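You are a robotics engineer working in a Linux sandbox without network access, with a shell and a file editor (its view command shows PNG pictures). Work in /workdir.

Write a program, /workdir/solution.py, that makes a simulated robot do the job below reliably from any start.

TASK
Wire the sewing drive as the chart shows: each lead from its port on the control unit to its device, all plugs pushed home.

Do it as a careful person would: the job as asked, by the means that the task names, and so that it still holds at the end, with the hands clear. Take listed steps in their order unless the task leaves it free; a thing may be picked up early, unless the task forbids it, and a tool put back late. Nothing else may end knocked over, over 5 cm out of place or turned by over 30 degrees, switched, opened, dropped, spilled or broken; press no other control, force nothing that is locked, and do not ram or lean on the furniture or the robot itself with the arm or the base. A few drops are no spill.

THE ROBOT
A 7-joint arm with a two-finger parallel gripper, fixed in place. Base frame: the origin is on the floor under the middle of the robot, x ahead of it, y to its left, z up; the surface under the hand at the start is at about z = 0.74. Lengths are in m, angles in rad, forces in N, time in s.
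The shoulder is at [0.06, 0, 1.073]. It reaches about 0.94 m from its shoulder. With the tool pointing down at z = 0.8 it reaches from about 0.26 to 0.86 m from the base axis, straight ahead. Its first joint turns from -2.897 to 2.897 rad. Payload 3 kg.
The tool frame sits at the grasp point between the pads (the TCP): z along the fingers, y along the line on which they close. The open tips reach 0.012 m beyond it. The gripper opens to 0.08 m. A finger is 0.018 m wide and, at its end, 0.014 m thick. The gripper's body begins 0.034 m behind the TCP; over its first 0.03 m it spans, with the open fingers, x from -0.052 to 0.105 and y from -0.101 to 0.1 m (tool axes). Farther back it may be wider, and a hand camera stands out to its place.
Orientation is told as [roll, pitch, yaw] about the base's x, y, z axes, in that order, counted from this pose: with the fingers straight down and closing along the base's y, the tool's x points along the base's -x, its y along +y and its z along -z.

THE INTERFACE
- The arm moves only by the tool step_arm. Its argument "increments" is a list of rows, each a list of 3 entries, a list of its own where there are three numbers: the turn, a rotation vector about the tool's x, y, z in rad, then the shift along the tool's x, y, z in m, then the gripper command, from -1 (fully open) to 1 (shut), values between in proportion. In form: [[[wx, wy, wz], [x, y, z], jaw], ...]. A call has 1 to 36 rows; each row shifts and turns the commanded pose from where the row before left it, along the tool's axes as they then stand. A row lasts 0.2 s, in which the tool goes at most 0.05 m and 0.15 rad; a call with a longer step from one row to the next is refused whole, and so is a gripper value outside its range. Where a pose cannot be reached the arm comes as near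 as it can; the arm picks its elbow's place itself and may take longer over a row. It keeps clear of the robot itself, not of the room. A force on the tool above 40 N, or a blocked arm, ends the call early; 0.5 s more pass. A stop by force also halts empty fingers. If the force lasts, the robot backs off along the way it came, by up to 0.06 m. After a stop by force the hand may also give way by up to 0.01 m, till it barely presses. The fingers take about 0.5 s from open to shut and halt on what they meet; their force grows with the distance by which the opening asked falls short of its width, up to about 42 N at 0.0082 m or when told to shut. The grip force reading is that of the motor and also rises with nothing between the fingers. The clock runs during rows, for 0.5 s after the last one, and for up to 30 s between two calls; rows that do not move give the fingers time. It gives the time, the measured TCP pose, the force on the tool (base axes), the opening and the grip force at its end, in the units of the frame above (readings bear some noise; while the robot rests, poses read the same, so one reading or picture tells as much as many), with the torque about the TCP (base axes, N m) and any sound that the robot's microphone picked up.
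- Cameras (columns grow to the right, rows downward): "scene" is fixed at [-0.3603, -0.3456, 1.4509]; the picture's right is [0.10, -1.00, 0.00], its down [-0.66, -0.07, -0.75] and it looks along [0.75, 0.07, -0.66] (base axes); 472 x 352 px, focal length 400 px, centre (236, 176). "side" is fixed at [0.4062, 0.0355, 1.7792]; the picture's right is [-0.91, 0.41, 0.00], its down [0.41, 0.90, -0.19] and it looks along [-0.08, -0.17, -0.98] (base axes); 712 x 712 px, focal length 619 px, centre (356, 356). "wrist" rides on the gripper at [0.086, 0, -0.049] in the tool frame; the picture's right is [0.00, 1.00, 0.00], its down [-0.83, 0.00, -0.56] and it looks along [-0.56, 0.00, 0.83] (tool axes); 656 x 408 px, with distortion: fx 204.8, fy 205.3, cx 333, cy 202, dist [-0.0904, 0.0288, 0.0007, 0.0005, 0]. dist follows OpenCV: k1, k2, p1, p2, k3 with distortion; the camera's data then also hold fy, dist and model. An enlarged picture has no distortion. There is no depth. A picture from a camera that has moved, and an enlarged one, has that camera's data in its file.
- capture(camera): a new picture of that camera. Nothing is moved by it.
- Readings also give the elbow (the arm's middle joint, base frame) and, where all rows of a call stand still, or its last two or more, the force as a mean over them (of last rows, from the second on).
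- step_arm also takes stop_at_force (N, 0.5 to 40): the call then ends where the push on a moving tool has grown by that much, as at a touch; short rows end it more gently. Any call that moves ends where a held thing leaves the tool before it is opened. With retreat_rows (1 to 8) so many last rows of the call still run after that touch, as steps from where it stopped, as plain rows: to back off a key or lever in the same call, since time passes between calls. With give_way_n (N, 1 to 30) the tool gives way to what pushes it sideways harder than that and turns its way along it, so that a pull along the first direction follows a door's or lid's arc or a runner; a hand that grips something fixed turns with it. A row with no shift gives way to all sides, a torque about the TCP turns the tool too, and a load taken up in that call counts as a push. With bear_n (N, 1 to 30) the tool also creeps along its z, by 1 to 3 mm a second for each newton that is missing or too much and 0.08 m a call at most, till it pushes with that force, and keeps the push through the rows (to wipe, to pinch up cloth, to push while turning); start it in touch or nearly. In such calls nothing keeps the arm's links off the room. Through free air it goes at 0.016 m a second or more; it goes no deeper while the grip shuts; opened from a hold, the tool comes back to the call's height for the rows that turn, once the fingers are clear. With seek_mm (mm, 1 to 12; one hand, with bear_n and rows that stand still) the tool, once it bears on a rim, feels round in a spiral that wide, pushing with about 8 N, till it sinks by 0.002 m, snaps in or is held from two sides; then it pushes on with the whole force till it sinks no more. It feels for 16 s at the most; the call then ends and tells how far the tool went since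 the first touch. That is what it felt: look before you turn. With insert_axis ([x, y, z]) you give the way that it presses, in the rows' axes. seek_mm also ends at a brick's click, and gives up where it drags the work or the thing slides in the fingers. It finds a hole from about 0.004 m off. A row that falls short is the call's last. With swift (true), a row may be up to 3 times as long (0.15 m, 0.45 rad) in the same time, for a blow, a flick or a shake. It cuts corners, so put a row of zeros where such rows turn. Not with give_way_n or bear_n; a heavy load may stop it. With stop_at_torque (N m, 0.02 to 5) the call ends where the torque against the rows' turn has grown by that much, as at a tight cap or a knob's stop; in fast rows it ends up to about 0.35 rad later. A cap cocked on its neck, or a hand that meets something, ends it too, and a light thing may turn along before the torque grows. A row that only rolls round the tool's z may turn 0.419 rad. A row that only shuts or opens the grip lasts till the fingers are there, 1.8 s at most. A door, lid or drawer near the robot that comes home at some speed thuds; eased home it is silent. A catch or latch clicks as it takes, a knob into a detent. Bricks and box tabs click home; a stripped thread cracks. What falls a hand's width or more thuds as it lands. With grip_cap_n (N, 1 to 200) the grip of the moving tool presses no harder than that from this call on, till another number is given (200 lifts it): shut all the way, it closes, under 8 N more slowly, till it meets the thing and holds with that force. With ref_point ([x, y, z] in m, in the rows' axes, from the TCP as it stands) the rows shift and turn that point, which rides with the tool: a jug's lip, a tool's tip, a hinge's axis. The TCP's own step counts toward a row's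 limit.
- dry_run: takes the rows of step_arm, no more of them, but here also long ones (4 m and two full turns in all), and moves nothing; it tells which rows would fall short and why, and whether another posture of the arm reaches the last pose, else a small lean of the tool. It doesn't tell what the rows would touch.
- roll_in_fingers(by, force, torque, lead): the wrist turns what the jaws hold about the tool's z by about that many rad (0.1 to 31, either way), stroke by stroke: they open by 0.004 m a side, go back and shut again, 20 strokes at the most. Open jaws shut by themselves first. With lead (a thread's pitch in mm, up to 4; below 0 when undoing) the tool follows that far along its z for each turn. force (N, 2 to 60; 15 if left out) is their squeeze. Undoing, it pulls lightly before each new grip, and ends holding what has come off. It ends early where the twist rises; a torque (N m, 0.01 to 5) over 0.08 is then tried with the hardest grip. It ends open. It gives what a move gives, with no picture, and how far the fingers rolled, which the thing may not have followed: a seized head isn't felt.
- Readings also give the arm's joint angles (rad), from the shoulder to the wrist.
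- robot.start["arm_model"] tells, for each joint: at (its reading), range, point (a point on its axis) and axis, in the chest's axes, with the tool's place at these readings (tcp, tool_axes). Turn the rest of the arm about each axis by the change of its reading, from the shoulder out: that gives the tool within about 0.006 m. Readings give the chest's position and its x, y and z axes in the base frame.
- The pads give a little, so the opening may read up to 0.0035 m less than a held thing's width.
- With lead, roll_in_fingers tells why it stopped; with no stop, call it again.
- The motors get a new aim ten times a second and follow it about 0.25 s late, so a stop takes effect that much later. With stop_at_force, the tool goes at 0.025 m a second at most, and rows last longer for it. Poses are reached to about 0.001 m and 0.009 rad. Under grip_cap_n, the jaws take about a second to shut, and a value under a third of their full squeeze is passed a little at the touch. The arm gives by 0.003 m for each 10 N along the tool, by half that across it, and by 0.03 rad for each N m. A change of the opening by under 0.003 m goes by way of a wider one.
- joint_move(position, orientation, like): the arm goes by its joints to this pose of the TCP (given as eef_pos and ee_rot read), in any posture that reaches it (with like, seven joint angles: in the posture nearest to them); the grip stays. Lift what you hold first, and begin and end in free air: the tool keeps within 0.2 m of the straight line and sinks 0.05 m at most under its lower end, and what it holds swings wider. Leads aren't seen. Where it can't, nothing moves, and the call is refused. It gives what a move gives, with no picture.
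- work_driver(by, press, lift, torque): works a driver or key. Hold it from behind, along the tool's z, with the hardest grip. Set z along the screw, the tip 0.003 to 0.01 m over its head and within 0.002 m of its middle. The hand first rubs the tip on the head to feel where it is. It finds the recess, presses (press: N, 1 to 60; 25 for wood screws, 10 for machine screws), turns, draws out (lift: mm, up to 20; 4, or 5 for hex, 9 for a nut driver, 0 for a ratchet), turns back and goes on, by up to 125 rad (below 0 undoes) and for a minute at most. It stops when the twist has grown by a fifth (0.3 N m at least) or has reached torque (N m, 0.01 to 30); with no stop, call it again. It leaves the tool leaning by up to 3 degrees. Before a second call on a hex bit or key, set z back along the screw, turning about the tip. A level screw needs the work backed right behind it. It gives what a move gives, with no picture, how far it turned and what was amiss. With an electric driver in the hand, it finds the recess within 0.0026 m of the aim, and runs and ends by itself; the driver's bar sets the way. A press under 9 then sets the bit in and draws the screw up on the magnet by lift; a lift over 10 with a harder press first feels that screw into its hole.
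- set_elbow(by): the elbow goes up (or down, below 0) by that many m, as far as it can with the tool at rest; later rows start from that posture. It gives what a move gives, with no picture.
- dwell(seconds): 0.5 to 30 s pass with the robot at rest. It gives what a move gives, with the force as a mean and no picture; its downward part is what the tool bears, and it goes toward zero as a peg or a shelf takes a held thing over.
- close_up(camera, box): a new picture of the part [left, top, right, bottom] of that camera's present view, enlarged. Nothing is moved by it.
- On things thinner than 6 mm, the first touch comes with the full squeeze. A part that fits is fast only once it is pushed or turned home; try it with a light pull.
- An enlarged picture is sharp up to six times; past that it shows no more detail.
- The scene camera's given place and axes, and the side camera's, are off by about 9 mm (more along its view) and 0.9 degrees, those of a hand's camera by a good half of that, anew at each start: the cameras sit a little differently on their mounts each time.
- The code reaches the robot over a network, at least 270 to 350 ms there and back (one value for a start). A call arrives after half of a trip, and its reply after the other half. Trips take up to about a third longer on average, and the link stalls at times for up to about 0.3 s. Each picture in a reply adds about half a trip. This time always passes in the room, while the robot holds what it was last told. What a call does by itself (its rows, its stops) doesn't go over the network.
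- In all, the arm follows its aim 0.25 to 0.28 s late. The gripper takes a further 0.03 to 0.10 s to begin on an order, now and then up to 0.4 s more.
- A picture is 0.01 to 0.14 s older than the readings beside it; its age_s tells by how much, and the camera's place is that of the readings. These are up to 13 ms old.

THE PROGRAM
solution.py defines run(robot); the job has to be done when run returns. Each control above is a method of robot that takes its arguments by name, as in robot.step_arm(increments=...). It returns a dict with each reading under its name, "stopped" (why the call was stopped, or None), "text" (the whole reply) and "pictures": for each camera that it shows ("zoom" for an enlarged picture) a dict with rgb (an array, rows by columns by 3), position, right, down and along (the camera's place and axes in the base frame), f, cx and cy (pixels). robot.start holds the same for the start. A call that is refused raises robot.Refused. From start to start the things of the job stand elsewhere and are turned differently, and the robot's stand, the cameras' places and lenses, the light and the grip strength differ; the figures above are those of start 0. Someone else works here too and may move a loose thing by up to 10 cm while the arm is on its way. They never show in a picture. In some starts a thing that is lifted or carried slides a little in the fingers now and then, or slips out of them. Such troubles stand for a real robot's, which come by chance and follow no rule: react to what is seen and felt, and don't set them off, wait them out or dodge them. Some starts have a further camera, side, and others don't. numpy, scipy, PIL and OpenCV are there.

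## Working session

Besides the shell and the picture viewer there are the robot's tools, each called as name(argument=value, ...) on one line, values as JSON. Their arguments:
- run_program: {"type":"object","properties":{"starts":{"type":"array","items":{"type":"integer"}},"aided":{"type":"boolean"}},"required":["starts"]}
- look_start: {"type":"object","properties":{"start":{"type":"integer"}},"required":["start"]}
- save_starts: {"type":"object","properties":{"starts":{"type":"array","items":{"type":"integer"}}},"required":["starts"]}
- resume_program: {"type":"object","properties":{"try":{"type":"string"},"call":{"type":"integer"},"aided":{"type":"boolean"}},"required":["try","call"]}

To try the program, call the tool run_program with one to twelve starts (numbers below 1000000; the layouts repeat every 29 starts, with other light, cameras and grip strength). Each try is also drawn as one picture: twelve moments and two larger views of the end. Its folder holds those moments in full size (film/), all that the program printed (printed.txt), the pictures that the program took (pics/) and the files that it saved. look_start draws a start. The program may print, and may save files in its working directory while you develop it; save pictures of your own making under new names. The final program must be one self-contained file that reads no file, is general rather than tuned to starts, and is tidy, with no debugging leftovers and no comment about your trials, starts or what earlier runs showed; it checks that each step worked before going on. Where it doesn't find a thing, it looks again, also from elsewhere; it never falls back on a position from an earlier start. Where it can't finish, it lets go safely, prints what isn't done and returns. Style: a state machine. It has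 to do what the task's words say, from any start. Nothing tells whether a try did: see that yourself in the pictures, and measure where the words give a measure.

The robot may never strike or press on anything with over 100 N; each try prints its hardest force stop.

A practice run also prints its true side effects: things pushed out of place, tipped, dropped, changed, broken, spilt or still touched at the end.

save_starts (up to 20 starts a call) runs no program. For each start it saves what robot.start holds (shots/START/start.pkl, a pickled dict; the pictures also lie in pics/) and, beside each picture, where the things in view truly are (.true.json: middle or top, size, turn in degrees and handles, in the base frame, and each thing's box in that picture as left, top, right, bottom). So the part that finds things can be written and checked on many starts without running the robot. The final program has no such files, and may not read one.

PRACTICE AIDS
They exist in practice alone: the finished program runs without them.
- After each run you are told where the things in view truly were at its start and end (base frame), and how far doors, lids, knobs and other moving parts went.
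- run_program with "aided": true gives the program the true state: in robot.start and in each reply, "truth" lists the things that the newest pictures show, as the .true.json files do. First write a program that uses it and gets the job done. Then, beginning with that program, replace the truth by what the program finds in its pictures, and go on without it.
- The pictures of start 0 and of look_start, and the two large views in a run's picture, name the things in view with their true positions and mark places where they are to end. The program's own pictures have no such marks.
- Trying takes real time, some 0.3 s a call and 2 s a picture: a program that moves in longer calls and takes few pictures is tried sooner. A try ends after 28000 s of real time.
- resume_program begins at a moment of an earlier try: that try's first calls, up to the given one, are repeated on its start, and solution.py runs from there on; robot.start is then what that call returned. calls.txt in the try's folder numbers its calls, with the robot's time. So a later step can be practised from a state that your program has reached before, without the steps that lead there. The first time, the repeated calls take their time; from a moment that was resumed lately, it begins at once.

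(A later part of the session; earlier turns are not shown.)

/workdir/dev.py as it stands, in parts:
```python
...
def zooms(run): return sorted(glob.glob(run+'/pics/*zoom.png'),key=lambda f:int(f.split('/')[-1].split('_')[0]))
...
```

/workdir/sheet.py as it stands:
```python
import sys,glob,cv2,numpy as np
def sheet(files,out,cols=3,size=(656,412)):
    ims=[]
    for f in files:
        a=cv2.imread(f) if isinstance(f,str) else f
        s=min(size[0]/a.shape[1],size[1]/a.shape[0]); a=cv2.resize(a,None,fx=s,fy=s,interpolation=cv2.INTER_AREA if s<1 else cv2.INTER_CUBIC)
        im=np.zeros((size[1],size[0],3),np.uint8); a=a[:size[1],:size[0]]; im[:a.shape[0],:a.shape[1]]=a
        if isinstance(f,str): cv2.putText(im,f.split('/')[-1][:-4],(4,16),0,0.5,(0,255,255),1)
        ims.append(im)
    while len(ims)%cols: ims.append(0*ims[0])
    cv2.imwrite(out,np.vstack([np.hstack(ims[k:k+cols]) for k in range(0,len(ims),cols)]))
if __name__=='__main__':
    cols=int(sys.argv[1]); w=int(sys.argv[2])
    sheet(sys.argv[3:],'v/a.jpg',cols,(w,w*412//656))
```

run_program(starts=[2001,2002,2003,2004,2005,2006,2007,2008,2009,2010,2011,2012])

```text
start 2001: the program ran to its end; ended at 669 s after 357 calls; force stops 0; side effects: none; picture: runs/040_start2001/film.png
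truly, at the start (base frame, m): green lead middle [0.211, -0.243, 0.743]; green plug middle [0.317, -0.207, 0.748], turned -106.0 degrees; green plug middle [0.281, -0.331, 0.748], turned -106.0 degrees; yellow lead middle [0.423, -0.004, 0.743]; yellow plug middle [0.53, -0.038, 0.748], turned -144.0 degrees; yellow plug middle [0.425, -0.115, 0.748], turned -144.0 degrees; red lead middle [0.037, -0.31, 0.741]; red plug middle [0.143, -0.274, 0.748], turned -106.0 degrees; red plug middle [0.107, -0.399, 0.748], turned -106.0 degrees; blue lead middle [0.367, -0.049, 0.744]; blue plug middle [0.469, -0.097, 0.748], turned -150.0 degrees; blue plug middle [0.354, -0.16, 0.748], turned -151.0 degrees; pink footbed middle [0.057, -0.516, 0.762], turned -135.0 degrees; heel strap middle [0.145, -0.626, 0.771], turned -135.0 degrees; cork midsole middle [-0.007, -0.58, 0.766], turned -135.0 degrees; sole board middle [-0.007, -0.58, 0.75], turned -135.0 degrees
truly, at the end (base frame, m): green lead middle [0.471, -0.089, 0.768]; green plug middle [0.601, -0.071, 0.776], turned -135.0 degrees; green plug middle [0.453, -0.219, 0.776], turned -135.0 degrees; yellow lead middle [0.298, -0.254, 0.765]; yellow plug middle [0.421, -0.249, 0.776], turned -135.0 degrees; yellow plug middle [0.293, -0.377, 0.776], turned -135.0 degrees; red lead middle [0.403, -0.153, 0.764]; red plug middle [0.53, -0.142, 0.776], turned -135.0 degrees; red plug middle [0.391, -0.281, 0.776], turned -135.0 degrees; blue lead middle [0.232, -0.324, 0.766]; blue plug middle [0.359, -0.311, 0.776], turned -135.0 degrees; blue plug middle [0.218, -0.452, 0.776], turned -135.0 degrees; pink footbed middle [0.057, -0.516, 0.762], turned -135.0 degrees; heel strap middle [0.145, -0.626, 0.771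], turned -135.0 degrees; cork midsole middle [-0.007, -0.58, 0.766], turned -135.0 degrees; sole board middle [-0.007, -0.58, 0.75], turned -135.0 degrees

start 2002: the program ran to its end; ended at 675 s after 373 calls; force stops 0; side effects: none; picture: runs/040_start2002/film.png
truly, at the start (base frame, m): green lead middle [0.317, 0.207, 0.743]; green plug middle [0.318, 0.32, 0.748], turned -37.0 degrees; green plug middle [0.428, 0.239, 0.748], turned -40.0 degrees; yellow lead middle [0.252, 0.343, 0.743]; yellow plug middle [0.217, 0.445, 0.748], turned -19.0 degrees; yellow plug middle [0.344, 0.413, 0.748], turned -21.0 degrees; red lead middle [0.48, 0.067, 0.743]; red plug middle [0.554, 0.152, 0.748], turned -77.0 degrees; red plug middle [0.585, 0.026, 0.748], turned -76.0 degrees; blue lead middle [0.267, 0.343, 0.744]; blue plug middle [0.296, 0.455, 0.748], turned -48.0 degrees; blue plug middle [0.374, 0.349, 0.748], turned -47.0 degrees; pink footbed middle [0.693, 0.021, 0.762], turned -45.0 degrees; heel strap middle [0.802, 0.109, 0.771], turned -45.0 degrees
truly, at the end (base frame, m): green lead middle [0.266, 0.436, 0.766]; green plug middle [0.248, 0.566, 0.776], turned -45.0 degrees; green plug middle [0.395, 0.418, 0.776], turned -45.0 degrees; yellow lead middle [0.431, 0.263, 0.765]; yellow plug middle [0.425, 0.386, 0.777], turned -45.0 degrees; yellow plug middle [0.554, 0.257, 0.776], turned -45.0 degrees; red lead middle [0.33, 0.367, 0.763]; red plug middle [0.319, 0.495, 0.776], turned -45.0 degrees; red plug middle [0.458, 0.356, 0.776], turned -45.0 degrees; blue lead middle [0.5, 0.198, 0.767]; blue plug middle [0.488, 0.324, 0.777], turned -45.0 degrees; blue plug middle [0.628, 0.183, 0.776], turned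 -46.0 degrees; pink footbed middle [0.693, 0.021, 0.762], turned -45.0 degrees; heel strap middle [0.802, 0.109, 0.771], turned -45.0 degrees; cork midsole middle [0.757, -0.043, 0.766], turned -45.0 degrees; sole board middle [0.757, -0.042, 0.75], turned -45.0 degrees

start 2003: the program ran to its end; ended at 713 s after 389 calls; force stops 0; side effects: none; picture: runs/040_start2003/film.png
truly, at the start (base frame, m): green lead middle [0.388, 0.219, 0.744]; green plug middle [0.334, 0.319, 0.748], turned -6.0 degrees; green plug middle [0.463, 0.304, 0.748], turned -6.0 degrees; yellow lead middle [0.126, 0.463, 0.743]; yellow plug middle [0.104, 0.573, 0.748], turned -24.0 degrees; yellow plug middle [0.223, 0.519, 0.748], turned -24.0 degrees; red lead middle [0.391, 0.133, 0.745]; red plug middle [0.411, 0.246, 0.748], turned -44.0 degrees; red plug middle [0.5, 0.153, 0.748], turned -43.0 degrees; blue lead middle [0.319, 0.29, 0.743]; blue plug middle [0.294, 0.399, 0.748], turned -23.0 degrees; blue plug middle [0.414, 0.348, 0.748], turned -23.0 degrees
truly, at the end (base frame, m): green lead middle [0.23, 0.472, 0.766]; green plug middle [0.212, 0.601, 0.776], turned -45.0 degrees; green plug middle [0.36, 0.454, 0.776], turned -45.0 degrees; yellow lead middle [0.395, 0.299, 0.764]; yellow plug middle [0.39, 0.421, 0.776], turned -45.0 degrees; yellow plug middle [0.519, 0.293, 0.776], turned -45.0 degrees; red lead middle [0.295, 0.403, 0.762]; red plug middle [0.283, 0.531, 0.776], turned -45.0 degrees; red plug middle [0.422, 0.392, 0.776], turned -45.0 degrees; blue lead middle [0.466, 0.232, 0.766]; blue plug middle [0.452, 0.359, 0.776], turned -45.0 degrees; blue plug middle [0.593, 0.218, 0.776], turned -45.0 degrees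; pink footbed middle [0.657, 0.057, 0.762], turned -45.0 degrees; heel strap middle [0.767, 0.145, 0.771], turned -45.0 degrees; cork midsole middle [0.721, -0.007, 0.766], turned -45.0 degrees; sole board middle [0.721, -0.007, 0.75], turned -45.0 degrees

start 2004: the program ran to its end; ended at 732 s after 392 calls; force stops 0; side effects: none; picture: runs/040_start2004/film.png
truly, at the start (base frame, m): green lead middle [0.294, 0.179, 0.745]; green plug middle [0.273, 0.291, 0.748], turned -24.0 degrees; green plug middle [0.392, 0.237, 0.748], turned -25.0 degrees; yellow lead middle [0.235, 0.286, 0.744]; yellow plug middle [0.186, 0.383, 0.748], turned -12.0 degrees; yellow plug middle [0.316, 0.366, 0.748], turned -11.0 degrees; red lead middle [0.442, 0.052, 0.743]; red plug middle [0.525, 0.128, 0.748], turned -82.0 degrees; red plug middle [0.543, 0.0, 0.748], turned -82.0 degrees; blue lead middle [0.242, 0.236, 0.743]; blue plug middle [0.231, 0.347, 0.748], turned -31.0 degrees; blue plug middle [0.344, 0.281, 0.748], turned -29.0 degrees; wiring chart middle [0.559, 0.582, 0.873], turned -55.0 degrees
truly, at the end (base frame, m): green lead middle [0.23, 0.401, 0.767]; green plug middle [0.212, 0.531, 0.776], turned -45.0 degrees; green plug middle [0.36, 0.383, 0.776], turned -45.0 degrees; yellow lead middle [0.395, 0.229, 0.762]; yellow plug middle [0.39, 0.35, 0.776], turned -45.0 degrees; yellow plug middle [0.519, 0.222, 0.776], turned -45.0 degrees; red lead middle [0.295, 0.332, 0.764]; red plug middle [0.283, 0.46, 0.776], turned -45.0 degrees; red plug middle [0.422, 0.321, 0.776], turned -45.0 degrees; blue lead middle [0.466, 0.163, 0.762]; blue plug middle [0.452, 0.288, 0.776], turned -45.0 degrees; blue plug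 middle [0.593, 0.148, 0.776], turned -45.0 degrees; pink footbed middle [0.657, -0.014, 0.762], turned -45.0 degrees; heel strap middle [0.767, 0.074, 0.771], turned -45.0 degrees; cork midsole middle [0.721, -0.078, 0.766], turned -45.0 degrees; sole board middle [0.721, -0.078, 0.75], turned -45.0 degrees

start 2005: the program ran to its end; ended at 622 s after 344 calls; force stops 0; side effects: none; picture: runs/040_start2005/film.png
truly, at the start (base frame, m): green lead middle [0.221, 0.25, 0.743]; green plug middle [0.294, 0.329, 0.748], turned -80.0 degrees; green plug middle [0.329, 0.213, 0.748], turned -76.0 degrees; yellow lead middle [0.096, 0.372, 0.745]; yellow plug middle [0.092, 0.482, 0.748], turned -33.0 degrees; yellow plug middle [0.202, 0.413, 0.748], turned -35.0 degrees; red lead middle [0.418, 0.052, 0.743]; red plug middle [0.373, 0.155, 0.748], turned -12.0 degrees; red plug middle [0.501, 0.129, 0.748], turned -12.0 degrees; blue lead middle [0.148, 0.346, 0.744]; blue plug middle [0.168, 0.462, 0.748], turned -38.0 degrees; blue plug middle [0.24, 0.372, 0.748], turned -31.0 degrees; wiring chart middle [0.556, 0.583, 0.873], turned -48.0 degrees
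truly, at the end (base frame, m): green lead middle [0.16, 0.472, 0.767]; green plug middle [0.142, 0.602, 0.776], turned -45.0 degrees; green plug middle [0.289, 0.454, 0.776], turned -45.0 degrees; yellow lead middle [0.325, 0.298, 0.765]; yellow plug middle [0.319, 0.421, 0.776], turned -45.0 degrees; yellow plug middle [0.448, 0.293, 0.776], turned -45.0 degrees; red lead middle [0.224, 0.403, 0.763]; red plug middle [0.212, 0.531, 0.776], turned -44.0 degrees; red plug middle [0.352, 0.391, 0.776], turned -45.0 degrees; blue lead middle [0.395, 0.232, 0.766]; blue plug middle [0.382, 0.359, 0.776], turned -45.0 degrees; blue plug middle [0.522, 0.218, 0.776], turned -45.0 degrees; pink footbed middle [0.587, 0.057, 0.762], turned -45.0 degrees; heel strap middle [0.696, 0.145, 0.771], turned -45.0 degrees; cork midsole middle [0.651, -0.007, 0.766], turned -45.0 degrees; sole board middle [0.651, -0.007, 0.75], turned -45.0 degrees

start 2006: the program ran to its end; ended at 659 s after 366 calls; force stops 0; side effects: none; picture: runs/040_start2006/film.png
truly, at the start (base frame, m): green lead middle [0.413, 0.16, 0.744]; green plug middle [0.379, 0.267, 0.748], turned -17.0 degrees; green plug middle [0.505, 0.229, 0.748], turned -20.0 degrees; yellow lead middle [0.097, 0.492, 0.743]; yellow plug middle [0.162, 0.583, 0.748], turned -71.0 degrees; yellow plug middle [0.204, 0.46, 0.748], turned -71.0 degrees; red lead middle [0.501, 0.131, 0.743]; red plug middle [0.577, 0.216, 0.748], turned -78.0 degrees; red plug middle [0.605, 0.089, 0.748], turned -75.0 degrees; blue lead middle [0.301, 0.209, 0.744]; blue plug middle [0.32, 0.321, 0.748], turned -44.0 degrees; blue plug middle [0.416, 0.219, 0.748], turned -51.0 degrees; pink footbed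 middle [0.693, 0.021, 0.762], turned -45.0 degrees; cork midsole middle [0.757, -0.043, 0.766], turned -45.0 degrees; heel strap middle [0.802, 0.109, 0.771], turned -45.0 degrees; sole board middle [0.757, -0.042, 0.75], turned -45.0 degrees
truly, at the end (base frame, m): green lead middle [0.266, 0.436, 0.766]; green plug middle [0.248, 0.566, 0.776], turned -45.0 degrees; green plug middle [0.396, 0.418, 0.776], turned -45.0 degrees; yellow lead middle [0.43, 0.263, 0.765]; yellow plug middle [0.425, 0.386, 0.777], turned -45.0 degrees; yellow plug middle [0.554, 0.257, 0.776], turned -45.0 degrees; red lead middle [0.33, 0.368, 0.763]; red plug middle [0.318, 0.495, 0.776], turned -45.0 degrees; red plug middle [0.457, 0.356, 0.776], turned -46.0 degrees; blue lead middle [0.502, 0.196, 0.766]; blue plug middle [0.488, 0.324, 0.776], turned -45.0 degrees; blue plug middle [0.628, 0.183, 0.776], turned -45.0 degrees; pink footbed middle [0.693, 0.021, 0.762], turned -45.0 degrees; heel strap middle [0.802, 0.109, 0.771], turned -45.0 degrees; cork midsole middle [0.757, -0.043, 0.766], turned -45.0 degrees; sole board middle [0.757, -0.042, 0.75], turned -45.0 degrees

start 2007: the program ran to its end; ended at 640 s after 364 calls; force stops 0; side effects: none; picture: runs/040_start2007/film.png
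truly, at the start (base frame, m): green lead middle [0.368, 0.192, 0.743]; green plug middle [0.358, 0.305, 0.748], turned -30.0 degrees; green plug middle [0.47, 0.239, 0.748], turned -30.0 degrees; yellow lead middle [0.076, 0.556, 0.743]; yellow plug middle [0.115, 0.661, 0.748], turned -56.0 degrees; yellow plug middle [0.188, 0.553, 0.748], turned -56.0 degrees; red lead middle [0.471, 0.057, 0.743]; red plug middle [0.476, 0.17, 0.748], turned -37.0 degrees; red plug middle [0.579, 0.091, 0.748], turned -37.0 degrees; blue lead middle [0.193, 0.383, 0.743]; blue plug middle [0.268, 0.466, 0.748], turned -78.0 degrees; blue plug middle [0.295, 0.339, 0.748], turned -78.0 degrees; wiring chart middle [0.599, 0.61, 0.873], turned -46.0 degrees
truly, at the end (base frame, m): green lead middle [0.23, 0.472, 0.766]; green plug middle [0.213, 0.601, 0.776], turned -45.0 degrees; green plug middle [0.36, 0.454, 0.776], turned -45.0 degrees; yellow lead middle [0.395, 0.299, 0.764]; yellow plug middle [0.39, 0.421, 0.776], turned -45.0 degrees; yellow plug middle [0.519, 0.293, 0.776], turned -45.0 degrees; red lead middle [0.295, 0.403, 0.762]; red plug middle [0.283, 0.531, 0.776], turned -45.0 degrees; red plug middle [0.422, 0.391, 0.776], turned -45.0 degrees; blue lead middle [0.466, 0.232, 0.766]; blue plug middle [0.452, 0.359, 0.776], turned -45.0 degrees; blue plug middle [0.593, 0.218, 0.776], turned -45.0 degrees; pink footbed middle [0.657, 0.057, 0.762], turned -45.0 degrees; heel strap middle [0.767, 0.145, 0.771], turned -45.0 degrees; cork midsole middle [0.721, -0.007, 0.766], turned -45.0 degrees; sole board middle [0.721, -0.007, 0.75], turned -45.0 degrees

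start 2008: the program ran to its end; ended at 687 s after 382 calls; force stops 0; side effects: none; picture: runs/040_start2008/film.png
truly, at the start (base frame, m): green lead middle [0.307, 0.193, 0.743]; green plug middle [0.348, 0.298, 0.748], turned -56.0 degrees; green plug middle [0.42, 0.19, 0.748], turned -56.0 degrees; yellow lead middle [0.073, 0.372, 0.743]; yellow plug middle [0.035, 0.477, 0.748], turned -16.0 degrees; yellow plug middle [0.16, 0.442, 0.748], turned -16.0 degrees; red lead middle [0.45, 0.021, 0.743]; red plug middle [0.431, 0.132, 0.748], turned -25.0 degrees; red plug middle [0.549, 0.076, 0.748], turned -25.0 degrees; blue lead middle [0.202, 0.301, 0.743]; blue plug middle [0.213, 0.412, 0.748], turned -42.0 degrees; blue plug middle [0.31, 0.326, 0.748], turned -42.0 degrees; wiring chart middle [0.553, 0.626, 0.873], turned -41.0 degrees
truly, at the end (base frame, m): green lead middle [0.197, 0.435, 0.766]; green plug middle [0.177, 0.566, 0.776], turned -45.0 degrees; green plug middle [0.325, 0.418, 0.776], turned -45.0 degrees; yellow lead middle [0.36, 0.263, 0.765]; yellow plug middle [0.355, 0.386, 0.776], turned -45.0 degrees; yellow plug middle [0.483, 0.257, 0.776], turned -45.0 degrees; red lead middle [0.26, 0.368, 0.762]; red plug middle [0.248, 0.495, 0.776], turned -45.0 degrees; red plug middle [0.387, 0.356, 0.776], turned -45.0 degrees; blue lead middle [0.43, 0.197, 0.767]; blue plug middle [0.417, 0.324, 0.776], turned -45.0 degrees; blue plug middle [0.557, 0.183, 0.776], turned -46.0 degrees; pink footbed middle [0.622, 0.021, 0.762], turned -45.0 degrees; heel strap middle [0.732, 0.109, 0.771], turned -45.0 degrees; cork midsole middle [0.686, -0.043, 0.766], turned -45.0 degrees; sole board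 middle [0.686, -0.042, 0.75], turned -45.0 degrees

start 2009: the program ran to its end; ended at 776 s after 417 calls; force stops 0; side effects: none; picture: runs/040_start2009/film.png
truly, at the start (base frame, m): green lead middle [0.203, -0.249, 0.745]; green plug middle [0.302, -0.252, 0.748], turned -137.0 degrees; green plug middle [0.247, -0.362, 0.748], turned -129.0 degrees; yellow lead middle [0.394, -0.014, 0.743]; yellow plug middle [0.495, -0.062, 0.748], turned -151.0 degrees; yellow plug middle [0.381, -0.125, 0.748], turned -151.0 degrees; red lead middle [0.018, -0.482, 0.743]; red plug middle [0.131, -0.493, 0.748], turned -130.0 degrees; red plug middle [0.047, -0.592, 0.748], turned -130.0 degrees; blue lead middle [0.214, -0.256, 0.743]; blue plug middle [0.294, -0.333, 0.748], turned -169.0 degrees; blue plug middle [0.163, -0.358, 0.748], turned -173.0 degrees
truly, at the end (base frame, m): green lead middle [0.368, -0.195, 0.771]; green plug middle [0.348, -0.325, 0.776], turned 45.0 degrees; green plug middle [0.495, -0.177, 0.776], turned 45.0 degrees; yellow lead middle [0.192, -0.36, 0.765]; yellow plug middle [0.315, -0.355, 0.776], turned -135.0 degrees; yellow plug middle [0.186, -0.483, 0.776], turned -135.0 degrees; red lead middle [0.297, -0.26, 0.763]; red plug middle [0.424, -0.248, 0.776], turned -134.0 degrees; red plug middle [0.285, -0.387, 0.776], turned -135.0 degrees; blue lead middle [0.125, -0.432, 0.766]; blue plug middle [0.253, -0.417, 0.776], turned -135.0 degrees; blue plug middle [0.112, -0.558, 0.776], turned -135.0 degrees; pink footbed middle [-0.049, -0.622, 0.762], turned -135.0 degrees; heel strap middle [0.039, -0.732, 0.771], turned -135.0 degrees; cork midsole middle [-0.113, -0.686, 0.766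], turned -135.0 degrees; sole board middle [-0.113, -0.686, 0.75], turned -135.0 degrees

start 2010: the program ran to its end; ended at 631 s after 363 calls; force stops 0; side effects: none; picture: runs/040_start2010/film.png
truly, at the start (base frame, m): green lead middle [0.265, 0.264, 0.743]; green plug middle [0.32, 0.363, 0.748], turned -64.0 degrees; green plug middle [0.377, 0.246, 0.748], turned -64.0 degrees; yellow lead middle [0.046, 0.556, 0.743]; yellow plug middle [0.092, 0.657, 0.748], turned -60.0 degrees; yellow plug middle [0.157, 0.544, 0.748], turned -60.0 degrees; red lead middle [0.361, 0.116, 0.743]; red plug middle [0.422, 0.211, 0.748], turned -68.0 degrees; red plug middle [0.471, 0.09, 0.748], turned -68.0 degrees; blue lead middle [0.14, 0.343, 0.743]; blue plug middle [0.147, 0.454, 0.748], turned -40.0 degrees; blue plug middle [0.248, 0.372, 0.748], turned -40.0 degrees; pink footbed middle [0.587, 0.057, 0.762], turned -45.0 degrees; heel strap middle [0.696, 0.145, 0.771], turned -45.0 degrees; cork midsole middle [0.651, -0.007, 0.766], turned -45.0 degrees; sole board middle [0.651, -0.007, 0.75], turned -45.0 degrees
truly, at the end (base frame, m): green lead middle [0.16, 0.472, 0.766]; green plug middle [0.142, 0.601, 0.776], turned -45.0 degrees; green plug middle [0.289, 0.454, 0.776], turned -45.0 degrees; yellow lead middle [0.324, 0.298, 0.765]; yellow plug middle [0.319, 0.421, 0.776], turned -45.0 degrees; yellow plug middle [0.448, 0.293, 0.776], turned -45.0 degrees; red lead middle [0.224, 0.403, 0.763]; red plug middle [0.213, 0.531, 0.776], turned -45.0 degrees; red plug middle [0.352, 0.392, 0.776], turned -45.0 degrees; blue lead middle [0.395, 0.232, 0.766]; blue plug middle [0.381, 0.359, 0.777], turned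 -45.0 degrees; blue plug middle [0.522, 0.218, 0.776], turned -45.0 degrees; pink footbed middle [0.587, 0.057, 0.762], turned -45.0 degrees; heel strap middle [0.696, 0.145, 0.771], turned -45.0 degrees; cork midsole middle [0.651, -0.007, 0.766], turned -45.0 degrees; sole board middle [0.651, -0.007, 0.75], turned -45.0 degrees

start 2011: the program ran to its end; ended at 802 s after 425 calls; force stops 0; side effects: none; picture: runs/040_start2011/film.png
truly, at the start (base frame, m): green lead middle [0.235, -0.248, 0.745]; green plug middle [0.345, -0.28, 0.748], turned -141.0 degrees; green plug middle [0.238, -0.362, 0.748], turned -141.0 degrees; yellow lead middle [0.382, 0.036, 0.742]; yellow plug middle [0.49, 0.011, 0.748], turned -139.0 degrees; yellow plug middle [0.392, -0.075, 0.748], turned -139.0 degrees; red lead middle [0.054, -0.325, 0.743]; red plug middle [0.158, -0.37, 0.748], turned -148.0 degrees; red plug middle [0.047, -0.438, 0.748], turned -148.0 degrees; blue lead middle [0.276, -0.224, 0.743]; blue plug middle [0.387, -0.234, 0.748], turned -132.0 degrees; blue plug middle [0.301, -0.332, 0.748], turned -131.0 degrees
truly, at the end (base frame, m): green lead middle [0.437, -0.124, 0.765]; green plug middle [0.566, -0.107, 0.776], turned -135.0 degrees; green plug middle [0.418, -0.254, 0.776], turned -135.0 degrees; yellow lead middle [0.264, -0.29, 0.76]; yellow plug middle [0.386, -0.284, 0.776], turned -135.0 degrees; yellow plug middle [0.257, -0.412, 0.776], turned -136.0 degrees; red lead middle [0.368, -0.189, 0.76]; red plug middle [0.495, -0.177, 0.776], turned -135.0 degrees; red plug middle [0.356, -0.316, 0.776], turned -136.0 degrees; blue lead middle [0.199, -0.36, 0.762]; blue plug middle [0.324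, -0.346, 0.776], turned -135.0 degrees; blue plug middle [0.183, -0.487, 0.776], turned -135.0 degrees; pink footbed middle [0.021, -0.551, 0.762], turned -135.0 degrees; heel strap middle [0.109, -0.661, 0.771], turned -135.0 degrees; cork midsole middle [-0.043, -0.615, 0.766], turned -135.0 degrees; sole board middle [-0.042, -0.615, 0.75], turned -135.0 degrees

start 2012: the program ran to its end; ended at 641 s after 353 calls; force stops 0; side effects: none; picture: runs/040_start2012/film.png
truly, at the start (base frame, m): green lead middle [0.2, 0.322, 0.745]; green plug middle [0.162, 0.43, 0.748], turned -15.0 degrees; green plug middle [0.288, 0.393, 0.748], turned -16.0 degrees; yellow lead middle [-0.026, 0.571, 0.743]; yellow plug middle [0.014, 0.675, 0.748], turned -57.0 degrees; yellow plug middle [0.085, 0.567, 0.748], turned -57.0 degrees; red lead middle [0.261, 0.194, 0.743]; red plug middle [0.326, 0.286, 0.748], turned -70.0 degrees; red plug middle [0.37, 0.164, 0.748], turned -70.0 degrees; blue lead middle [0.116, 0.402, 0.743]; blue plug middle [0.137, 0.511, 0.748], turned -47.0 degrees; blue plug middle [0.226, 0.416, 0.748], turned -47.0 degrees; wiring chart middle [0.514, 0.689, 0.873], turned -40.0 degrees
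truly, at the end (base frame, m): green lead middle [0.124, 0.507, 0.765]; green plug middle [0.106, 0.637, 0.776], turned -45.0 degrees; green plug middle [0.254, 0.489, 0.776], turned -45.0 degrees; yellow lead middle [0.289, 0.334, 0.764]; yellow plug middle [0.283, 0.456, 0.776], turned -45.0 degrees; yellow plug middle [0.413, 0.328, 0.776], turned -45.0 degrees; red lead middle [0.191, 0.438, 0.761]; red plug middle [0.177, 0.566, 0.776], turned -45.0 degrees; red plug middle [0.317, 0.427, 0.776], turned -45.0 degrees; blue lead middle [0.36, 0.267, 0.765]; blue plug middle [0.346, 0.394, 0.776], turned -45.0 degrees; blue plug middle [0.487, 0.254, 0.776], turned -45.0 degrees; pink footbed middle [0.551, 0.092, 0.762], turned -45.0 degrees; heel strap middle [0.661, 0.18, 0.771], turned -45.0 degrees; cork midsole middle [0.615, 0.028, 0.766], turned -45.0 degrees; sole board middle [0.615, 0.028, 0.75], turned -45.0 degrees
```

```bash
cd /workdir; cmp solution.py v/clean_040.py && echo same; cat runs/040_*/printed.txt | head; ls runs/040_start2009 runs/040_start2009/film; ls runs/040_start2009/pics | tail -4; head -5 runs/040_start2009/calls.txt | cut -c1-200; grep -il 'left the tool' runs/040_*/calls.txt
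python3 - <<'E'
import glob,cv2,dev
from sheet import sheet
ims=[]
for s in (2009,2011):
    z=dev.zooms('runs/040_start%d'%s)[-8:]
    for f in z:
        im=cv2.imread(f); cv2.putText(im,str(s),(4,26),0,0.9,(0,255,255),2); ims.append(im)
sheet(ims,'v/a.jpg',4,(360,226))
E
```

```text
same
runs/040_start2009:
calls.txt
film
film.png
pics
printed.txt
solution.py

runs/040_start2009/film:
00_0s.png
01_37s.png
02_66s.png
03_105s.png
04_132s.png
05_184s.png
06_234s.png
07_336s.png
08_421s.png
09_582s.png
10_683s.png
11_776s.png
462_zoom.json
462_zoom.png
464_zoom.json
464_zoom.png
1 2.4 s joint_move
2 2.8 s close_up
3 5.5 s step_arm
4 5.8 s close_up
5 8.5 s step_arm
```

View /workdir/v/a.jpg

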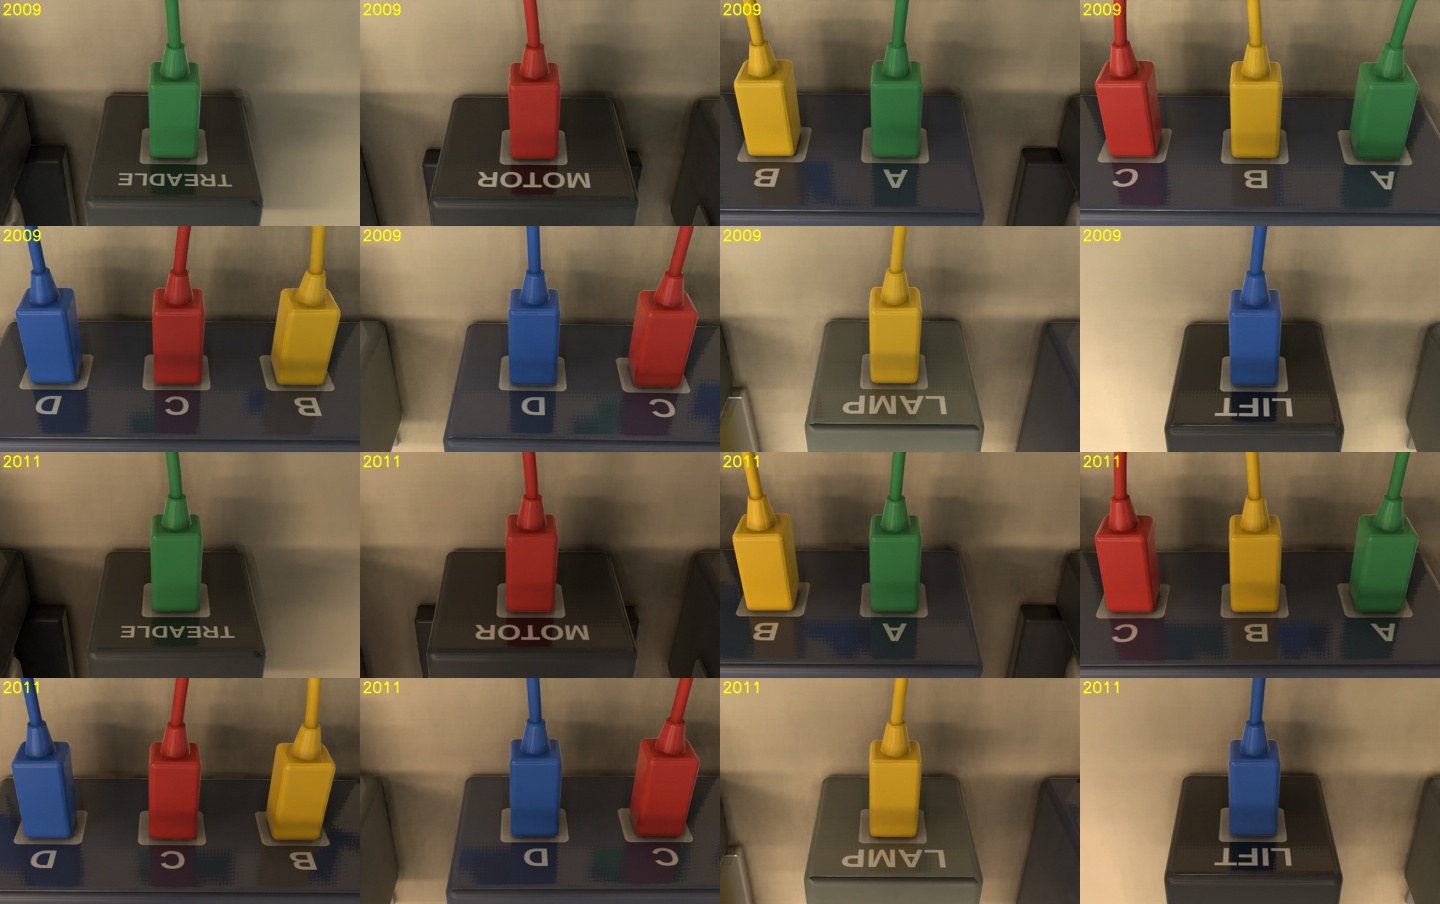

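View /workdir/runs/040_start2009/film.png

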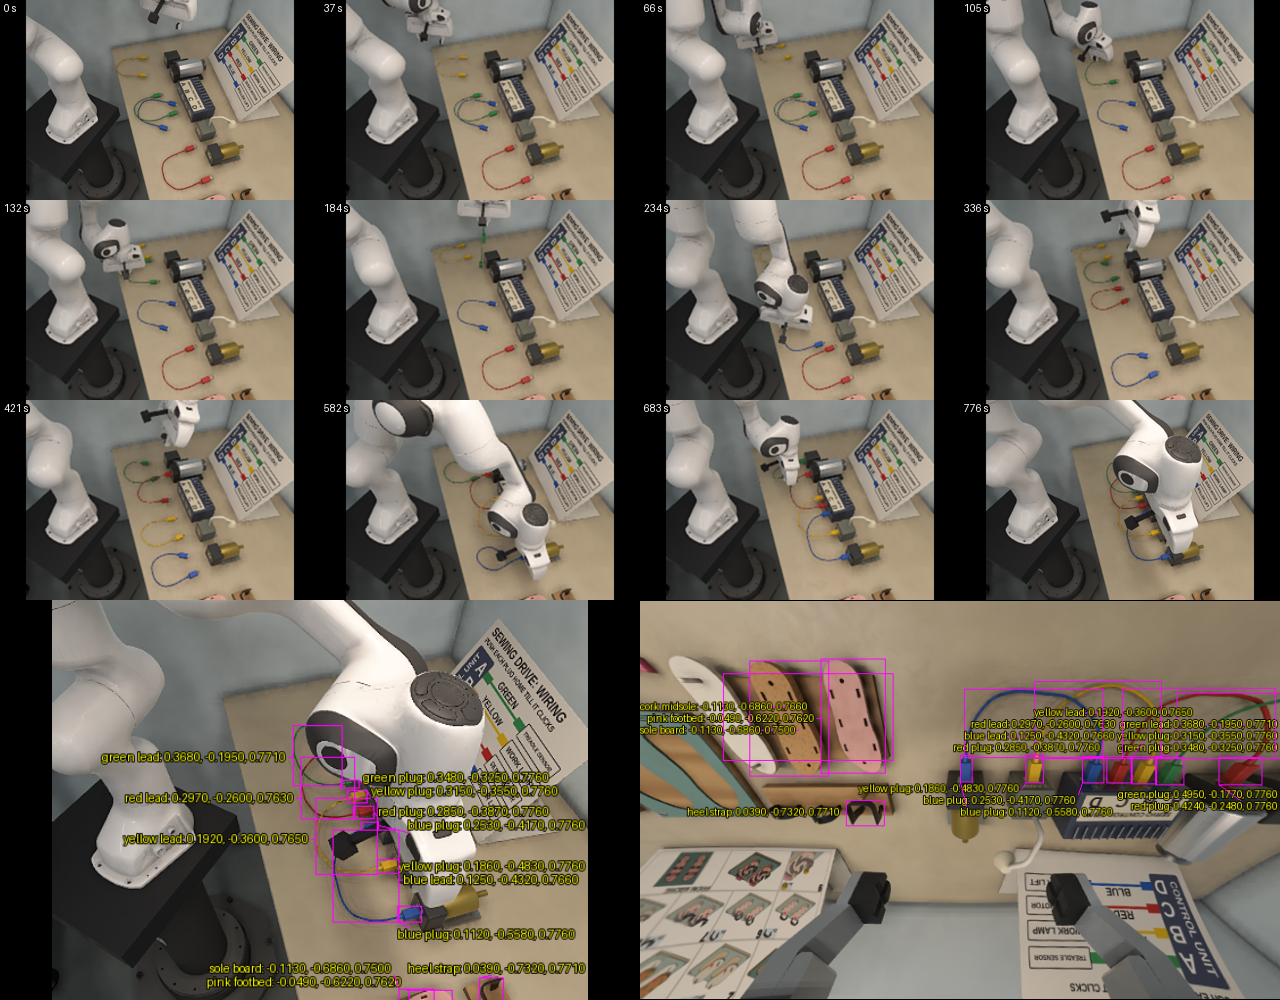

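run_program(starts=[2013,2014,2015,2016,2017,2018,2019,2020,2021])

```text
start 2013: the program ran to its end; ended at 755 s after 405 calls; force stops 0; side effects: none; picture: runs/041_start2013/film.png
truly, at the start (base frame, m): green lead middle [0.3, 0.17, 0.743]; green plug middle [0.312, 0.283, 0.748], turned -41.0 degrees; green plug middle [0.41, 0.197, 0.748], turned -41.0 degrees; yellow lead middle [0.1, 0.455, 0.743]; yellow plug middle [0.075, 0.563, 0.748], turned -23.0 degrees; yellow plug middle [0.195, 0.514, 0.748], turned -23.0 degrees; red lead middle [0.437, 0.043, 0.743]; red plug middle [0.462, 0.153, 0.748], turned -47.0 degrees; red plug middle [0.55, 0.057, 0.748], turned -47.0 degrees; blue lead middle [0.196, 0.362, 0.743]; blue plug middle [0.232, 0.468, 0.748], turned -55.0 degrees; blue plug middle [0.307, 0.362, 0.748], turned -55.0 degrees; wiring chart middle [0.6, 0.537, 0.873], turned -64.0 degrees; pink footbed middle [0.622, 0.021, 0.762], turned -45.0 degrees
truly, at the end (base frame, m): green lead middle [0.195, 0.437, 0.765]; green plug middle [0.177, 0.566, 0.776], turned -45.0 degrees; green plug middle [0.325, 0.418, 0.776], turned -45.0 degrees; yellow lead middle [0.36, 0.263, 0.765]; yellow plug middle [0.355, 0.386, 0.776], turned -45.0 degrees; yellow plug middle [0.483, 0.257, 0.776], turned -45.0 degrees; red lead middle [0.26, 0.368, 0.762]; red plug middle [0.248, 0.495, 0.776], turned -45.0 degrees; red plug middle [0.387, 0.356, 0.776], turned -45.0 degrees; blue lead middle [0.43, 0.197, 0.767]; blue plug middle [0.417, 0.324, 0.776], turned -45.0 degrees; blue plug middle [0.558, 0.183, 0.776], turned -45.0 degrees; pink footbed middle [0.622, 0.021, 0.762], turned -45.0 degrees; heel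 strap middle [0.732, 0.109, 0.771], turned -45.0 degrees; cork midsole middle [0.686, -0.043, 0.766], turned -45.0 degrees; sole board middle [0.686, -0.042, 0.75], turned -45.0 degrees

start 2014: the program ran to its end; ended at 788 s after 428 calls; force stops 0; side effects: none; picture: runs/041_start2014/film.png
truly, at the start (base frame, m): green lead middle [0.282, 0.208, 0.744]; green plug middle [0.292, 0.321, 0.748], turned -40.0 degrees; green plug middle [0.391, 0.237, 0.748], turned -40.0 degrees; yellow lead middle [0.073, 0.359, 0.743]; yellow plug middle [0.067, 0.47, 0.748], turned -33.0 degrees; yellow plug middle [0.177, 0.4, 0.748], turned -33.0 degrees; red lead middle [0.445, 0.113, 0.743]; red plug middle [0.453, 0.226, 0.748], turned -39.0 degrees; red plug middle [0.554, 0.144, 0.748], turned -39.0 degrees; blue lead middle [0.225, 0.258, 0.743]; blue plug middle [0.233, 0.369, 0.748], turned -40.0 degrees; blue plug middle [0.333, 0.286, 0.748], turned -40.0 degrees
truly, at the end (base frame, m): green lead middle [0.231, 0.402, 0.765]; green plug middle [0.212, 0.531, 0.776], turned -45.0 degrees; green plug middle [0.36, 0.383, 0.776], turned -45.0 degrees; yellow lead middle [0.395, 0.228, 0.763]; yellow plug middle [0.39, 0.351, 0.776], turned -45.0 degrees; yellow plug middle [0.519, 0.222, 0.776], turned -46.0 degrees; red lead middle [0.296, 0.332, 0.761]; red plug middle [0.283, 0.46, 0.776], turned -44.0 degrees; red plug middle [0.422, 0.321, 0.776], turned -45.0 degrees; blue lead middle [0.467, 0.161, 0.766]; blue plug middle [0.452, 0.288, 0.776], turned -45.0 degrees; blue plug middle [0.593, 0.148, 0.776], turned -45.0 degrees; pink footbed middle [0.657, -0.014, 0.762], turned -45.0 degrees; heel strap middle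 [0.767, 0.074, 0.771], turned -45.0 degrees; cork midsole middle [0.721, -0.078, 0.766], turned -45.0 degrees; sole board middle [0.721, -0.078, 0.75], turned -45.0 degrees

start 2015: the program ran to its end; ended at 812 s after 459 calls; force stops 0; side effects: none; picture: runs/041_start2015/film.png
truly, at the start (base frame, m): green lead middle [0.337, 0.153, 0.743]; green plug middle [0.299, 0.26, 0.748], turned -16.0 degrees; green plug middle [0.425, 0.225, 0.748], turned -16.0 degrees; yellow lead middle [0.074, 0.417, 0.743]; yellow plug middle [0.056, 0.528, 0.748], turned -26.0 degrees; yellow plug middle [0.172, 0.47, 0.748], turned -26.0 degrees; red lead middle [0.406, 0.048, 0.743]; red plug middle [0.432, 0.158, 0.748], turned -48.0 degrees; red plug middle [0.519, 0.061, 0.748], turned -48.0 degrees; blue lead middle [0.244, 0.29, 0.743]; blue plug middle [0.232, 0.389, 0.748], turned -21.0 degrees; blue plug middle [0.353, 0.342, 0.748], turned -21.0 degrees; wiring chart middle [0.595, 0.542, 0.873], turned -61.0 degrees
truly, at the end (base frame, m): green lead middle [0.198, 0.435, 0.773]; green plug middle [0.177, 0.566, 0.776], turned -44.0 degrees; green plug middle [0.325, 0.418, 0.776], turned -45.0 degrees; yellow lead middle [0.36, 0.263, 0.764]; yellow plug middle [0.355, 0.386, 0.776], turned -45.0 degrees; yellow plug middle [0.483, 0.257, 0.776], turned -45.0 degrees; red lead middle [0.26, 0.368, 0.76]; red plug middle [0.248, 0.495, 0.775], turned -45.0 degrees; red plug middle [0.387, 0.356, 0.776], turned -45.0 degrees; blue lead middle [0.424, 0.205, 0.766]; blue plug middle [0.417, 0.324, 0.776], turned -45.0 degrees; blue plug middle [0.558, 0.183, 0.776], turned -45.0 degrees; pink footbed middle [0.622,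 0.021, 0.762], turned -45.0 degrees; heel strap middle [0.732, 0.109, 0.771], turned -45.0 degrees; cork midsole middle [0.686, -0.043, 0.766], turned -45.0 degrees; sole board middle [0.686, -0.042, 0.75], turned -45.0 degrees
CHOOSE: the free green plug cannot be taken
GRASP_PLUG: the green plug is no longer where it was
CHOOSE: the free green plug cannot be taken
RELEASE_LEAD: the green lead has caught on the hand

start 2016: the program ran to its end; ended at 593 s after 341 calls; force stops 0; side effects: none; picture: runs/041_start2016/film.png
truly, at the start (base frame, m): green lead middle [0.317, 0.207, 0.744]; green plug middle [0.341, 0.319, 0.748], turned -45.0 degrees; green plug middle [0.428, 0.222, 0.748], turned -48.0 degrees; yellow lead middle [0.139, 0.401, 0.743]; yellow plug middle [0.132, 0.513, 0.748], turned -32.0 degrees; yellow plug middle [0.242, 0.443, 0.748], turned -32.0 degrees; red lead middle [0.503, -0.024, 0.743]; red plug middle [0.53, 0.085, 0.748], turned -49.0 degrees; red plug middle [0.615, -0.013, 0.748], turned -49.0 degrees; blue lead middle [0.297, 0.262, 0.743]; blue plug middle [0.301, 0.374, 0.748], turned -37.0 degrees; blue plug middle [0.404, 0.295, 0.748], turned -37.0 degrees; wiring chart middle [0.597, 0.526, 0.873], turned -49.0 degrees
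truly, at the end (base frame, m): green lead middle [0.265, 0.366, 0.766]; green plug middle [0.248, 0.495, 0.776], turned -45.0 degrees; green plug middle [0.395, 0.348, 0.776], turned -45.0 degrees; yellow lead middle [0.431, 0.192, 0.764]; yellow plug middle [0.426, 0.315, 0.776], turned -45.0 degrees; yellow plug middle [0.554, 0.187, 0.776], turned -45.0 degrees; red lead middle [0.33, 0.297, 0.763]; red plug middle [0.318, 0.424, 0.776], turned -45.0 degrees; red plug middle [0.458, 0.285, 0.776], turned -45.0 degrees; blue lead middle [0.501, 0.126, 0.766]; blue plug middle [0.488, 0.253, 0.776], turned -45.0 degrees; blue plug middle [0.628, 0.112, 0.776], turned -45.0 degrees; pink footbed middle [0.693, -0.049, 0.762], turned -45.0 degrees; heel strap middle [0.802, 0.039, 0.771], turned -45.0 degrees; cork midsole middle [0.757, -0.113, 0.766], turned -45.0 degrees; sole board middle [0.757, -0.113, 0.75], turned -45.0 degrees

start 2017: the program ran to its end; ended at 665 s after 371 calls; force stops 0; side effects: none; picture: runs/041_start2017/film.png
truly, at the start (base frame, m): green lead middle [0.205, 0.33, 0.743]; green plug middle [0.25, 0.434, 0.748], turned -56.0 degrees; green plug middle [0.317, 0.323, 0.748], turned -59.0 degrees; yellow lead middle [0.009, 0.405, 0.742]; yellow plug middle [0.013, 0.517, 0.748], turned -38.0 degrees; yellow plug middle [0.116, 0.437, 0.748], turned -38.0 degrees; red lead middle [0.442, 0.059, 0.743]; red plug middle [0.421, 0.17, 0.748], turned -25.0 degrees; red plug middle [0.539, 0.115, 0.748], turned -25.0 degrees; blue lead middle [0.198, 0.354, 0.745]; blue plug middle [0.212, 0.464, 0.748], turned -42.0 degrees; blue plug middle [0.306, 0.379, 0.748], turned -44.0 degrees
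truly, at the end (base frame, m): green lead middle [0.16, 0.474, 0.762]; green plug middle [0.142, 0.601, 0.776], turned -45.0 degrees; green plug middle [0.29, 0.454, 0.776], turned -45.0 degrees; yellow lead middle [0.325, 0.299, 0.762]; yellow plug middle [0.319, 0.421, 0.776], turned -45.0 degrees; yellow plug middle [0.448, 0.293, 0.776], turned -45.0 degrees; red lead middle [0.226, 0.405, 0.757]; red plug middle [0.212, 0.531, 0.776], turned -45.0 degrees; red plug middle [0.351, 0.391, 0.776], turned -45.0 degrees; blue lead middle [0.397, 0.232, 0.765]; blue plug middle [0.382, 0.359, 0.776], turned -45.0 degrees; blue plug middle [0.522, 0.218, 0.776], turned -45.0 degrees; pink footbed middle [0.587, 0.057, 0.762], turned -45.0 degrees; heel strap middle [0.696, 0.145, 0.771], turned -45.0 degrees; cork midsole middle [0.651, -0.007, 0.766], turned -45.0 degrees; sole board middle [0.651, -0.007, 0.75], turned -45.0 degrees

start 2018: the program ran to its end; ended at 702 s after 397 calls; force stops 0; side effects: none; picture: runs/041_start2018/film.png
truly, at the start (base frame, m): green lead middle [0.397, 0.226, 0.743]; green plug middle [0.443, 0.329, 0.748], turned -59.0 degrees; green plug middle [0.51, 0.218, 0.748], turned -59.0 degrees; yellow lead middle [0.192, 0.369, 0.744]; yellow plug middle [0.22, 0.475, 0.748], turned -48.0 degrees; yellow plug middle [0.305, 0.379, 0.748], turned -52.0 degrees; red lead middle [0.523, 0.019, 0.743]; red plug middle [0.48, 0.123, 0.748], turned -13.0 degrees; red plug middle [0.607, 0.095, 0.748], turned -13.0 degrees; blue lead middle [0.262, 0.325, 0.743]; blue plug middle [0.278, 0.435, 0.748], turned -43.0 degrees; blue plug middle [0.371, 0.345, 0.748], turned -45.0 degrees
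truly, at the end (base frame, m): green lead middle [0.266, 0.436, 0.768]; green plug middle [0.248, 0.566, 0.776], turned -45.0 degrees; green plug middle [0.396, 0.418, 0.776], turned -45.0 degrees; yellow lead middle [0.43, 0.263, 0.766]; yellow plug middle [0.425, 0.386, 0.776], turned -45.0 degrees; yellow plug middle [0.554, 0.257, 0.776], turned -46.0 degrees; red lead middle [0.331, 0.368, 0.766]; red plug middle [0.458, 0.356, 0.776], turned 135.0 degrees; red plug middle [0.318, 0.495, 0.776], turned 136.0 degrees; blue lead middle [0.501, 0.196, 0.767]; blue plug middle [0.488, 0.324, 0.776], turned -45.0 degrees; blue plug middle [0.628, 0.183, 0.776], turned -45.0 degrees; pink footbed middle [0.693, 0.021, 0.762], turned -45.0 degrees; heel strap middle [0.802, 0.109, 0.771], turned -45.0 degrees; cork midsole middle [0.757, -0.043, 0.766], turned -45.0 degrees; sole board middle [0.757, -0.042, 0.75], turned -45.0 degrees

start 2019: the program ran to its end; ended at 600 s after 353 calls; force stops 0; side effects: none; picture: runs/041_start2019/film.png
truly, at the start (base frame, m): green lead middle [0.406, 0.155, 0.743]; green plug middle [0.437, 0.264, 0.748], turned -51.0 degrees; green plug middle [0.519, 0.163, 0.748], turned -51.0 degrees; yellow lead middle [0.238, 0.287, 0.744]; yellow plug middle [0.255, 0.397, 0.748], turned -44.0 degrees; yellow plug middle [0.348, 0.306, 0.748], turned -45.0 degrees; red lead middle [0.551, -0.004, 0.743]; red plug middle [0.558, 0.108, 0.748], turned -39.0 degrees; red plug middle [0.66, 0.027, 0.748], turned -39.0 degrees; blue lead middle [0.316, 0.293, 0.743]; blue plug middle [0.32, 0.405, 0.748], turned -38.0 degrees; blue plug middle [0.423, 0.325, 0.748], turned -38.0 degrees; pink footbed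 middle [0.728, -0.014, 0.762], turned -45.0 degrees; cork midsole middle [0.792, -0.078, 0.766], turned -45.0 degrees; sole board middle [0.792, -0.078, 0.75], turned -45.0 degrees; heel strap middle [0.838, 0.074, 0.771], turned -45.0 degrees
truly, at the end (base frame, m): green lead middle [0.301, 0.401, 0.766]; green plug middle [0.283, 0.53, 0.776], turned -45.0 degrees; green plug middle [0.431, 0.383, 0.776], turned -45.0 degrees; yellow lead middle [0.466, 0.228, 0.765]; yellow plug middle [0.461, 0.35, 0.776], turned -45.0 degrees; yellow plug middle [0.589, 0.222, 0.776], turned -45.0 degrees; red lead middle [0.365, 0.332, 0.763]; red plug middle [0.354, 0.46, 0.776], turned -45.0 degrees; red plug middle [0.493, 0.321, 0.776], turned -45.0 degrees; blue lead middle [0.537, 0.161, 0.766]; blue plug middle [0.523, 0.288, 0.776], turned -45.0 degrees; blue plug middle [0.664, 0.148, 0.776], turned -45.0 degrees; pink footbed middle [0.728, -0.014, 0.762], turned -45.0 degrees; heel strap middle [0.838, 0.074, 0.771], turned -45.0 degrees; cork midsole middle [0.792, -0.078, 0.766], turned -45.0 degrees; sole board middle [0.792, -0.078, 0.75], turned -45.0 degrees

start 2020: the program ran to its end; ended at 677 s after 367 calls; force stops 0; side effects: none; picture: runs/041_start2020/film.png
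truly, at the start (base frame, m): green lead middle [0.393, 0.135, 0.743]; green plug middle [0.356, 0.241, 0.748], turned -16.0 degrees; green plug middle [0.481, 0.206, 0.748], turned -16.0 degrees; yellow lead middle [0.112, 0.445, 0.743]; yellow plug middle [0.141, 0.553, 0.748], turned -51.0 degrees; yellow plug middle [0.224, 0.453, 0.748], turned -51.0 degrees; red lead middle [0.493, -0.012, 0.743]; red plug middle [0.493, 0.101, 0.748], turned -35.0 degrees; red plug middle [0.599, 0.026, 0.748], turned -35.0 degrees; blue lead middle [0.219, 0.331, 0.743]; blue plug middle [0.267, 0.432, 0.748], turned -61.0 degrees; blue plug middle [0.33, 0.318, 0.748], turned -61.0 degrees; pink footbed middle [0.657, -0.014, 0.762], turned -45.0 degrees; wiring chart middle [0.638, 0.545, 0.873], turned -48.0 degrees; heel strap middle [0.767, 0.074, 0.771], turned -45.0 degrees
truly, at the end (base frame, m): green lead middle [0.23, 0.401, 0.765]; green plug middle [0.212, 0.531, 0.776], turned -45.0 degrees; green plug middle [0.36, 0.383, 0.776], turned -45.0 degrees; yellow lead middle [0.395, 0.228, 0.764]; yellow plug middle [0.39, 0.35, 0.776], turned -45.0 degrees; yellow plug middle [0.519, 0.222, 0.776], turned -45.0 degrees; red lead middle [0.295, 0.332, 0.762]; red plug middle [0.283, 0.46, 0.776], turned -45.0 degrees; red plug middle [0.422, 0.321, 0.776], turned -45.0 degrees; blue lead middle [0.466, 0.161, 0.766]; blue plug middle [0.452, 0.288, 0.776], turned -45.0 degrees; blue plug middle [0.593, 0.148, 0.776], turned -45.0 degrees; pink footbed middle [0.657, -0.014, 0.762], turned -45.0 degrees; heel strap middle [0.767, 0.074, 0.771], turned -45.0 degrees; cork midsole middle [0.721, -0.078, 0.766], turned -45.0 degrees; sole board middle [0.721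, -0.078, 0.75], turned -45.0 degrees

start 2021: the program ran to its end; ended at 649 s after 368 calls; force stops 0; side effects: none; picture: runs/041_start2021/film.png
truly, at the start (base frame, m): green lead middle [0.302, 0.25, 0.743]; green plug middle [0.386, 0.317, 0.748], turned -87.0 degrees; green plug middle [0.401, 0.213, 0.748], turned -74.0 degrees; yellow lead middle [0.117, 0.511, 0.743]; yellow plug middle [0.125, 0.622, 0.748], turned -40.0 degrees; yellow plug middle [0.225, 0.538, 0.748], turned -40.0 degrees; red lead middle [0.457, 0.119, 0.743]; red plug middle [0.521, 0.212, 0.748], turned -70.0 degrees; red plug middle [0.566, 0.09, 0.748], turned -70.0 degrees; blue lead middle [0.252, 0.363, 0.743]; blue plug middle [0.247, 0.472, 0.748], turned -36.0 degrees; blue plug middle [0.358, 0.404, 0.748], turned -34.0 degrees
truly, at the end (base frame, m): green lead middle [0.23, 0.472, 0.766]; green plug middle [0.212, 0.601, 0.776], turned -45.0 degrees; green plug middle [0.36, 0.454, 0.776], turned -45.0 degrees; yellow lead middle [0.395, 0.299, 0.764]; yellow plug middle [0.39, 0.421, 0.776], turned -45.0 degrees; yellow plug middle [0.519, 0.292, 0.776], turned -45.0 degrees; red lead middle [0.295, 0.403, 0.762]; red plug middle [0.283, 0.531, 0.776], turned -45.0 degrees; red plug middle [0.422, 0.391, 0.776], turned -45.0 degrees; blue lead middle [0.466, 0.232, 0.766]; blue plug middle [0.452, 0.359, 0.776], turned -45.0 degrees; blue plug middle [0.593, 0.218, 0.776], turned -45.0 degrees; pink footbed middle [0.657, 0.057, 0.762], turned -45.0 degrees; heel strap middle [0.767, 0.145, 0.771], turned -45.0 degrees; cork midsole middle [0.721, -0.007, 0.766], turned -45.0 degrees; sole board middle [0.721, -0.007,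 0.75], turned -45.0 degrees
```

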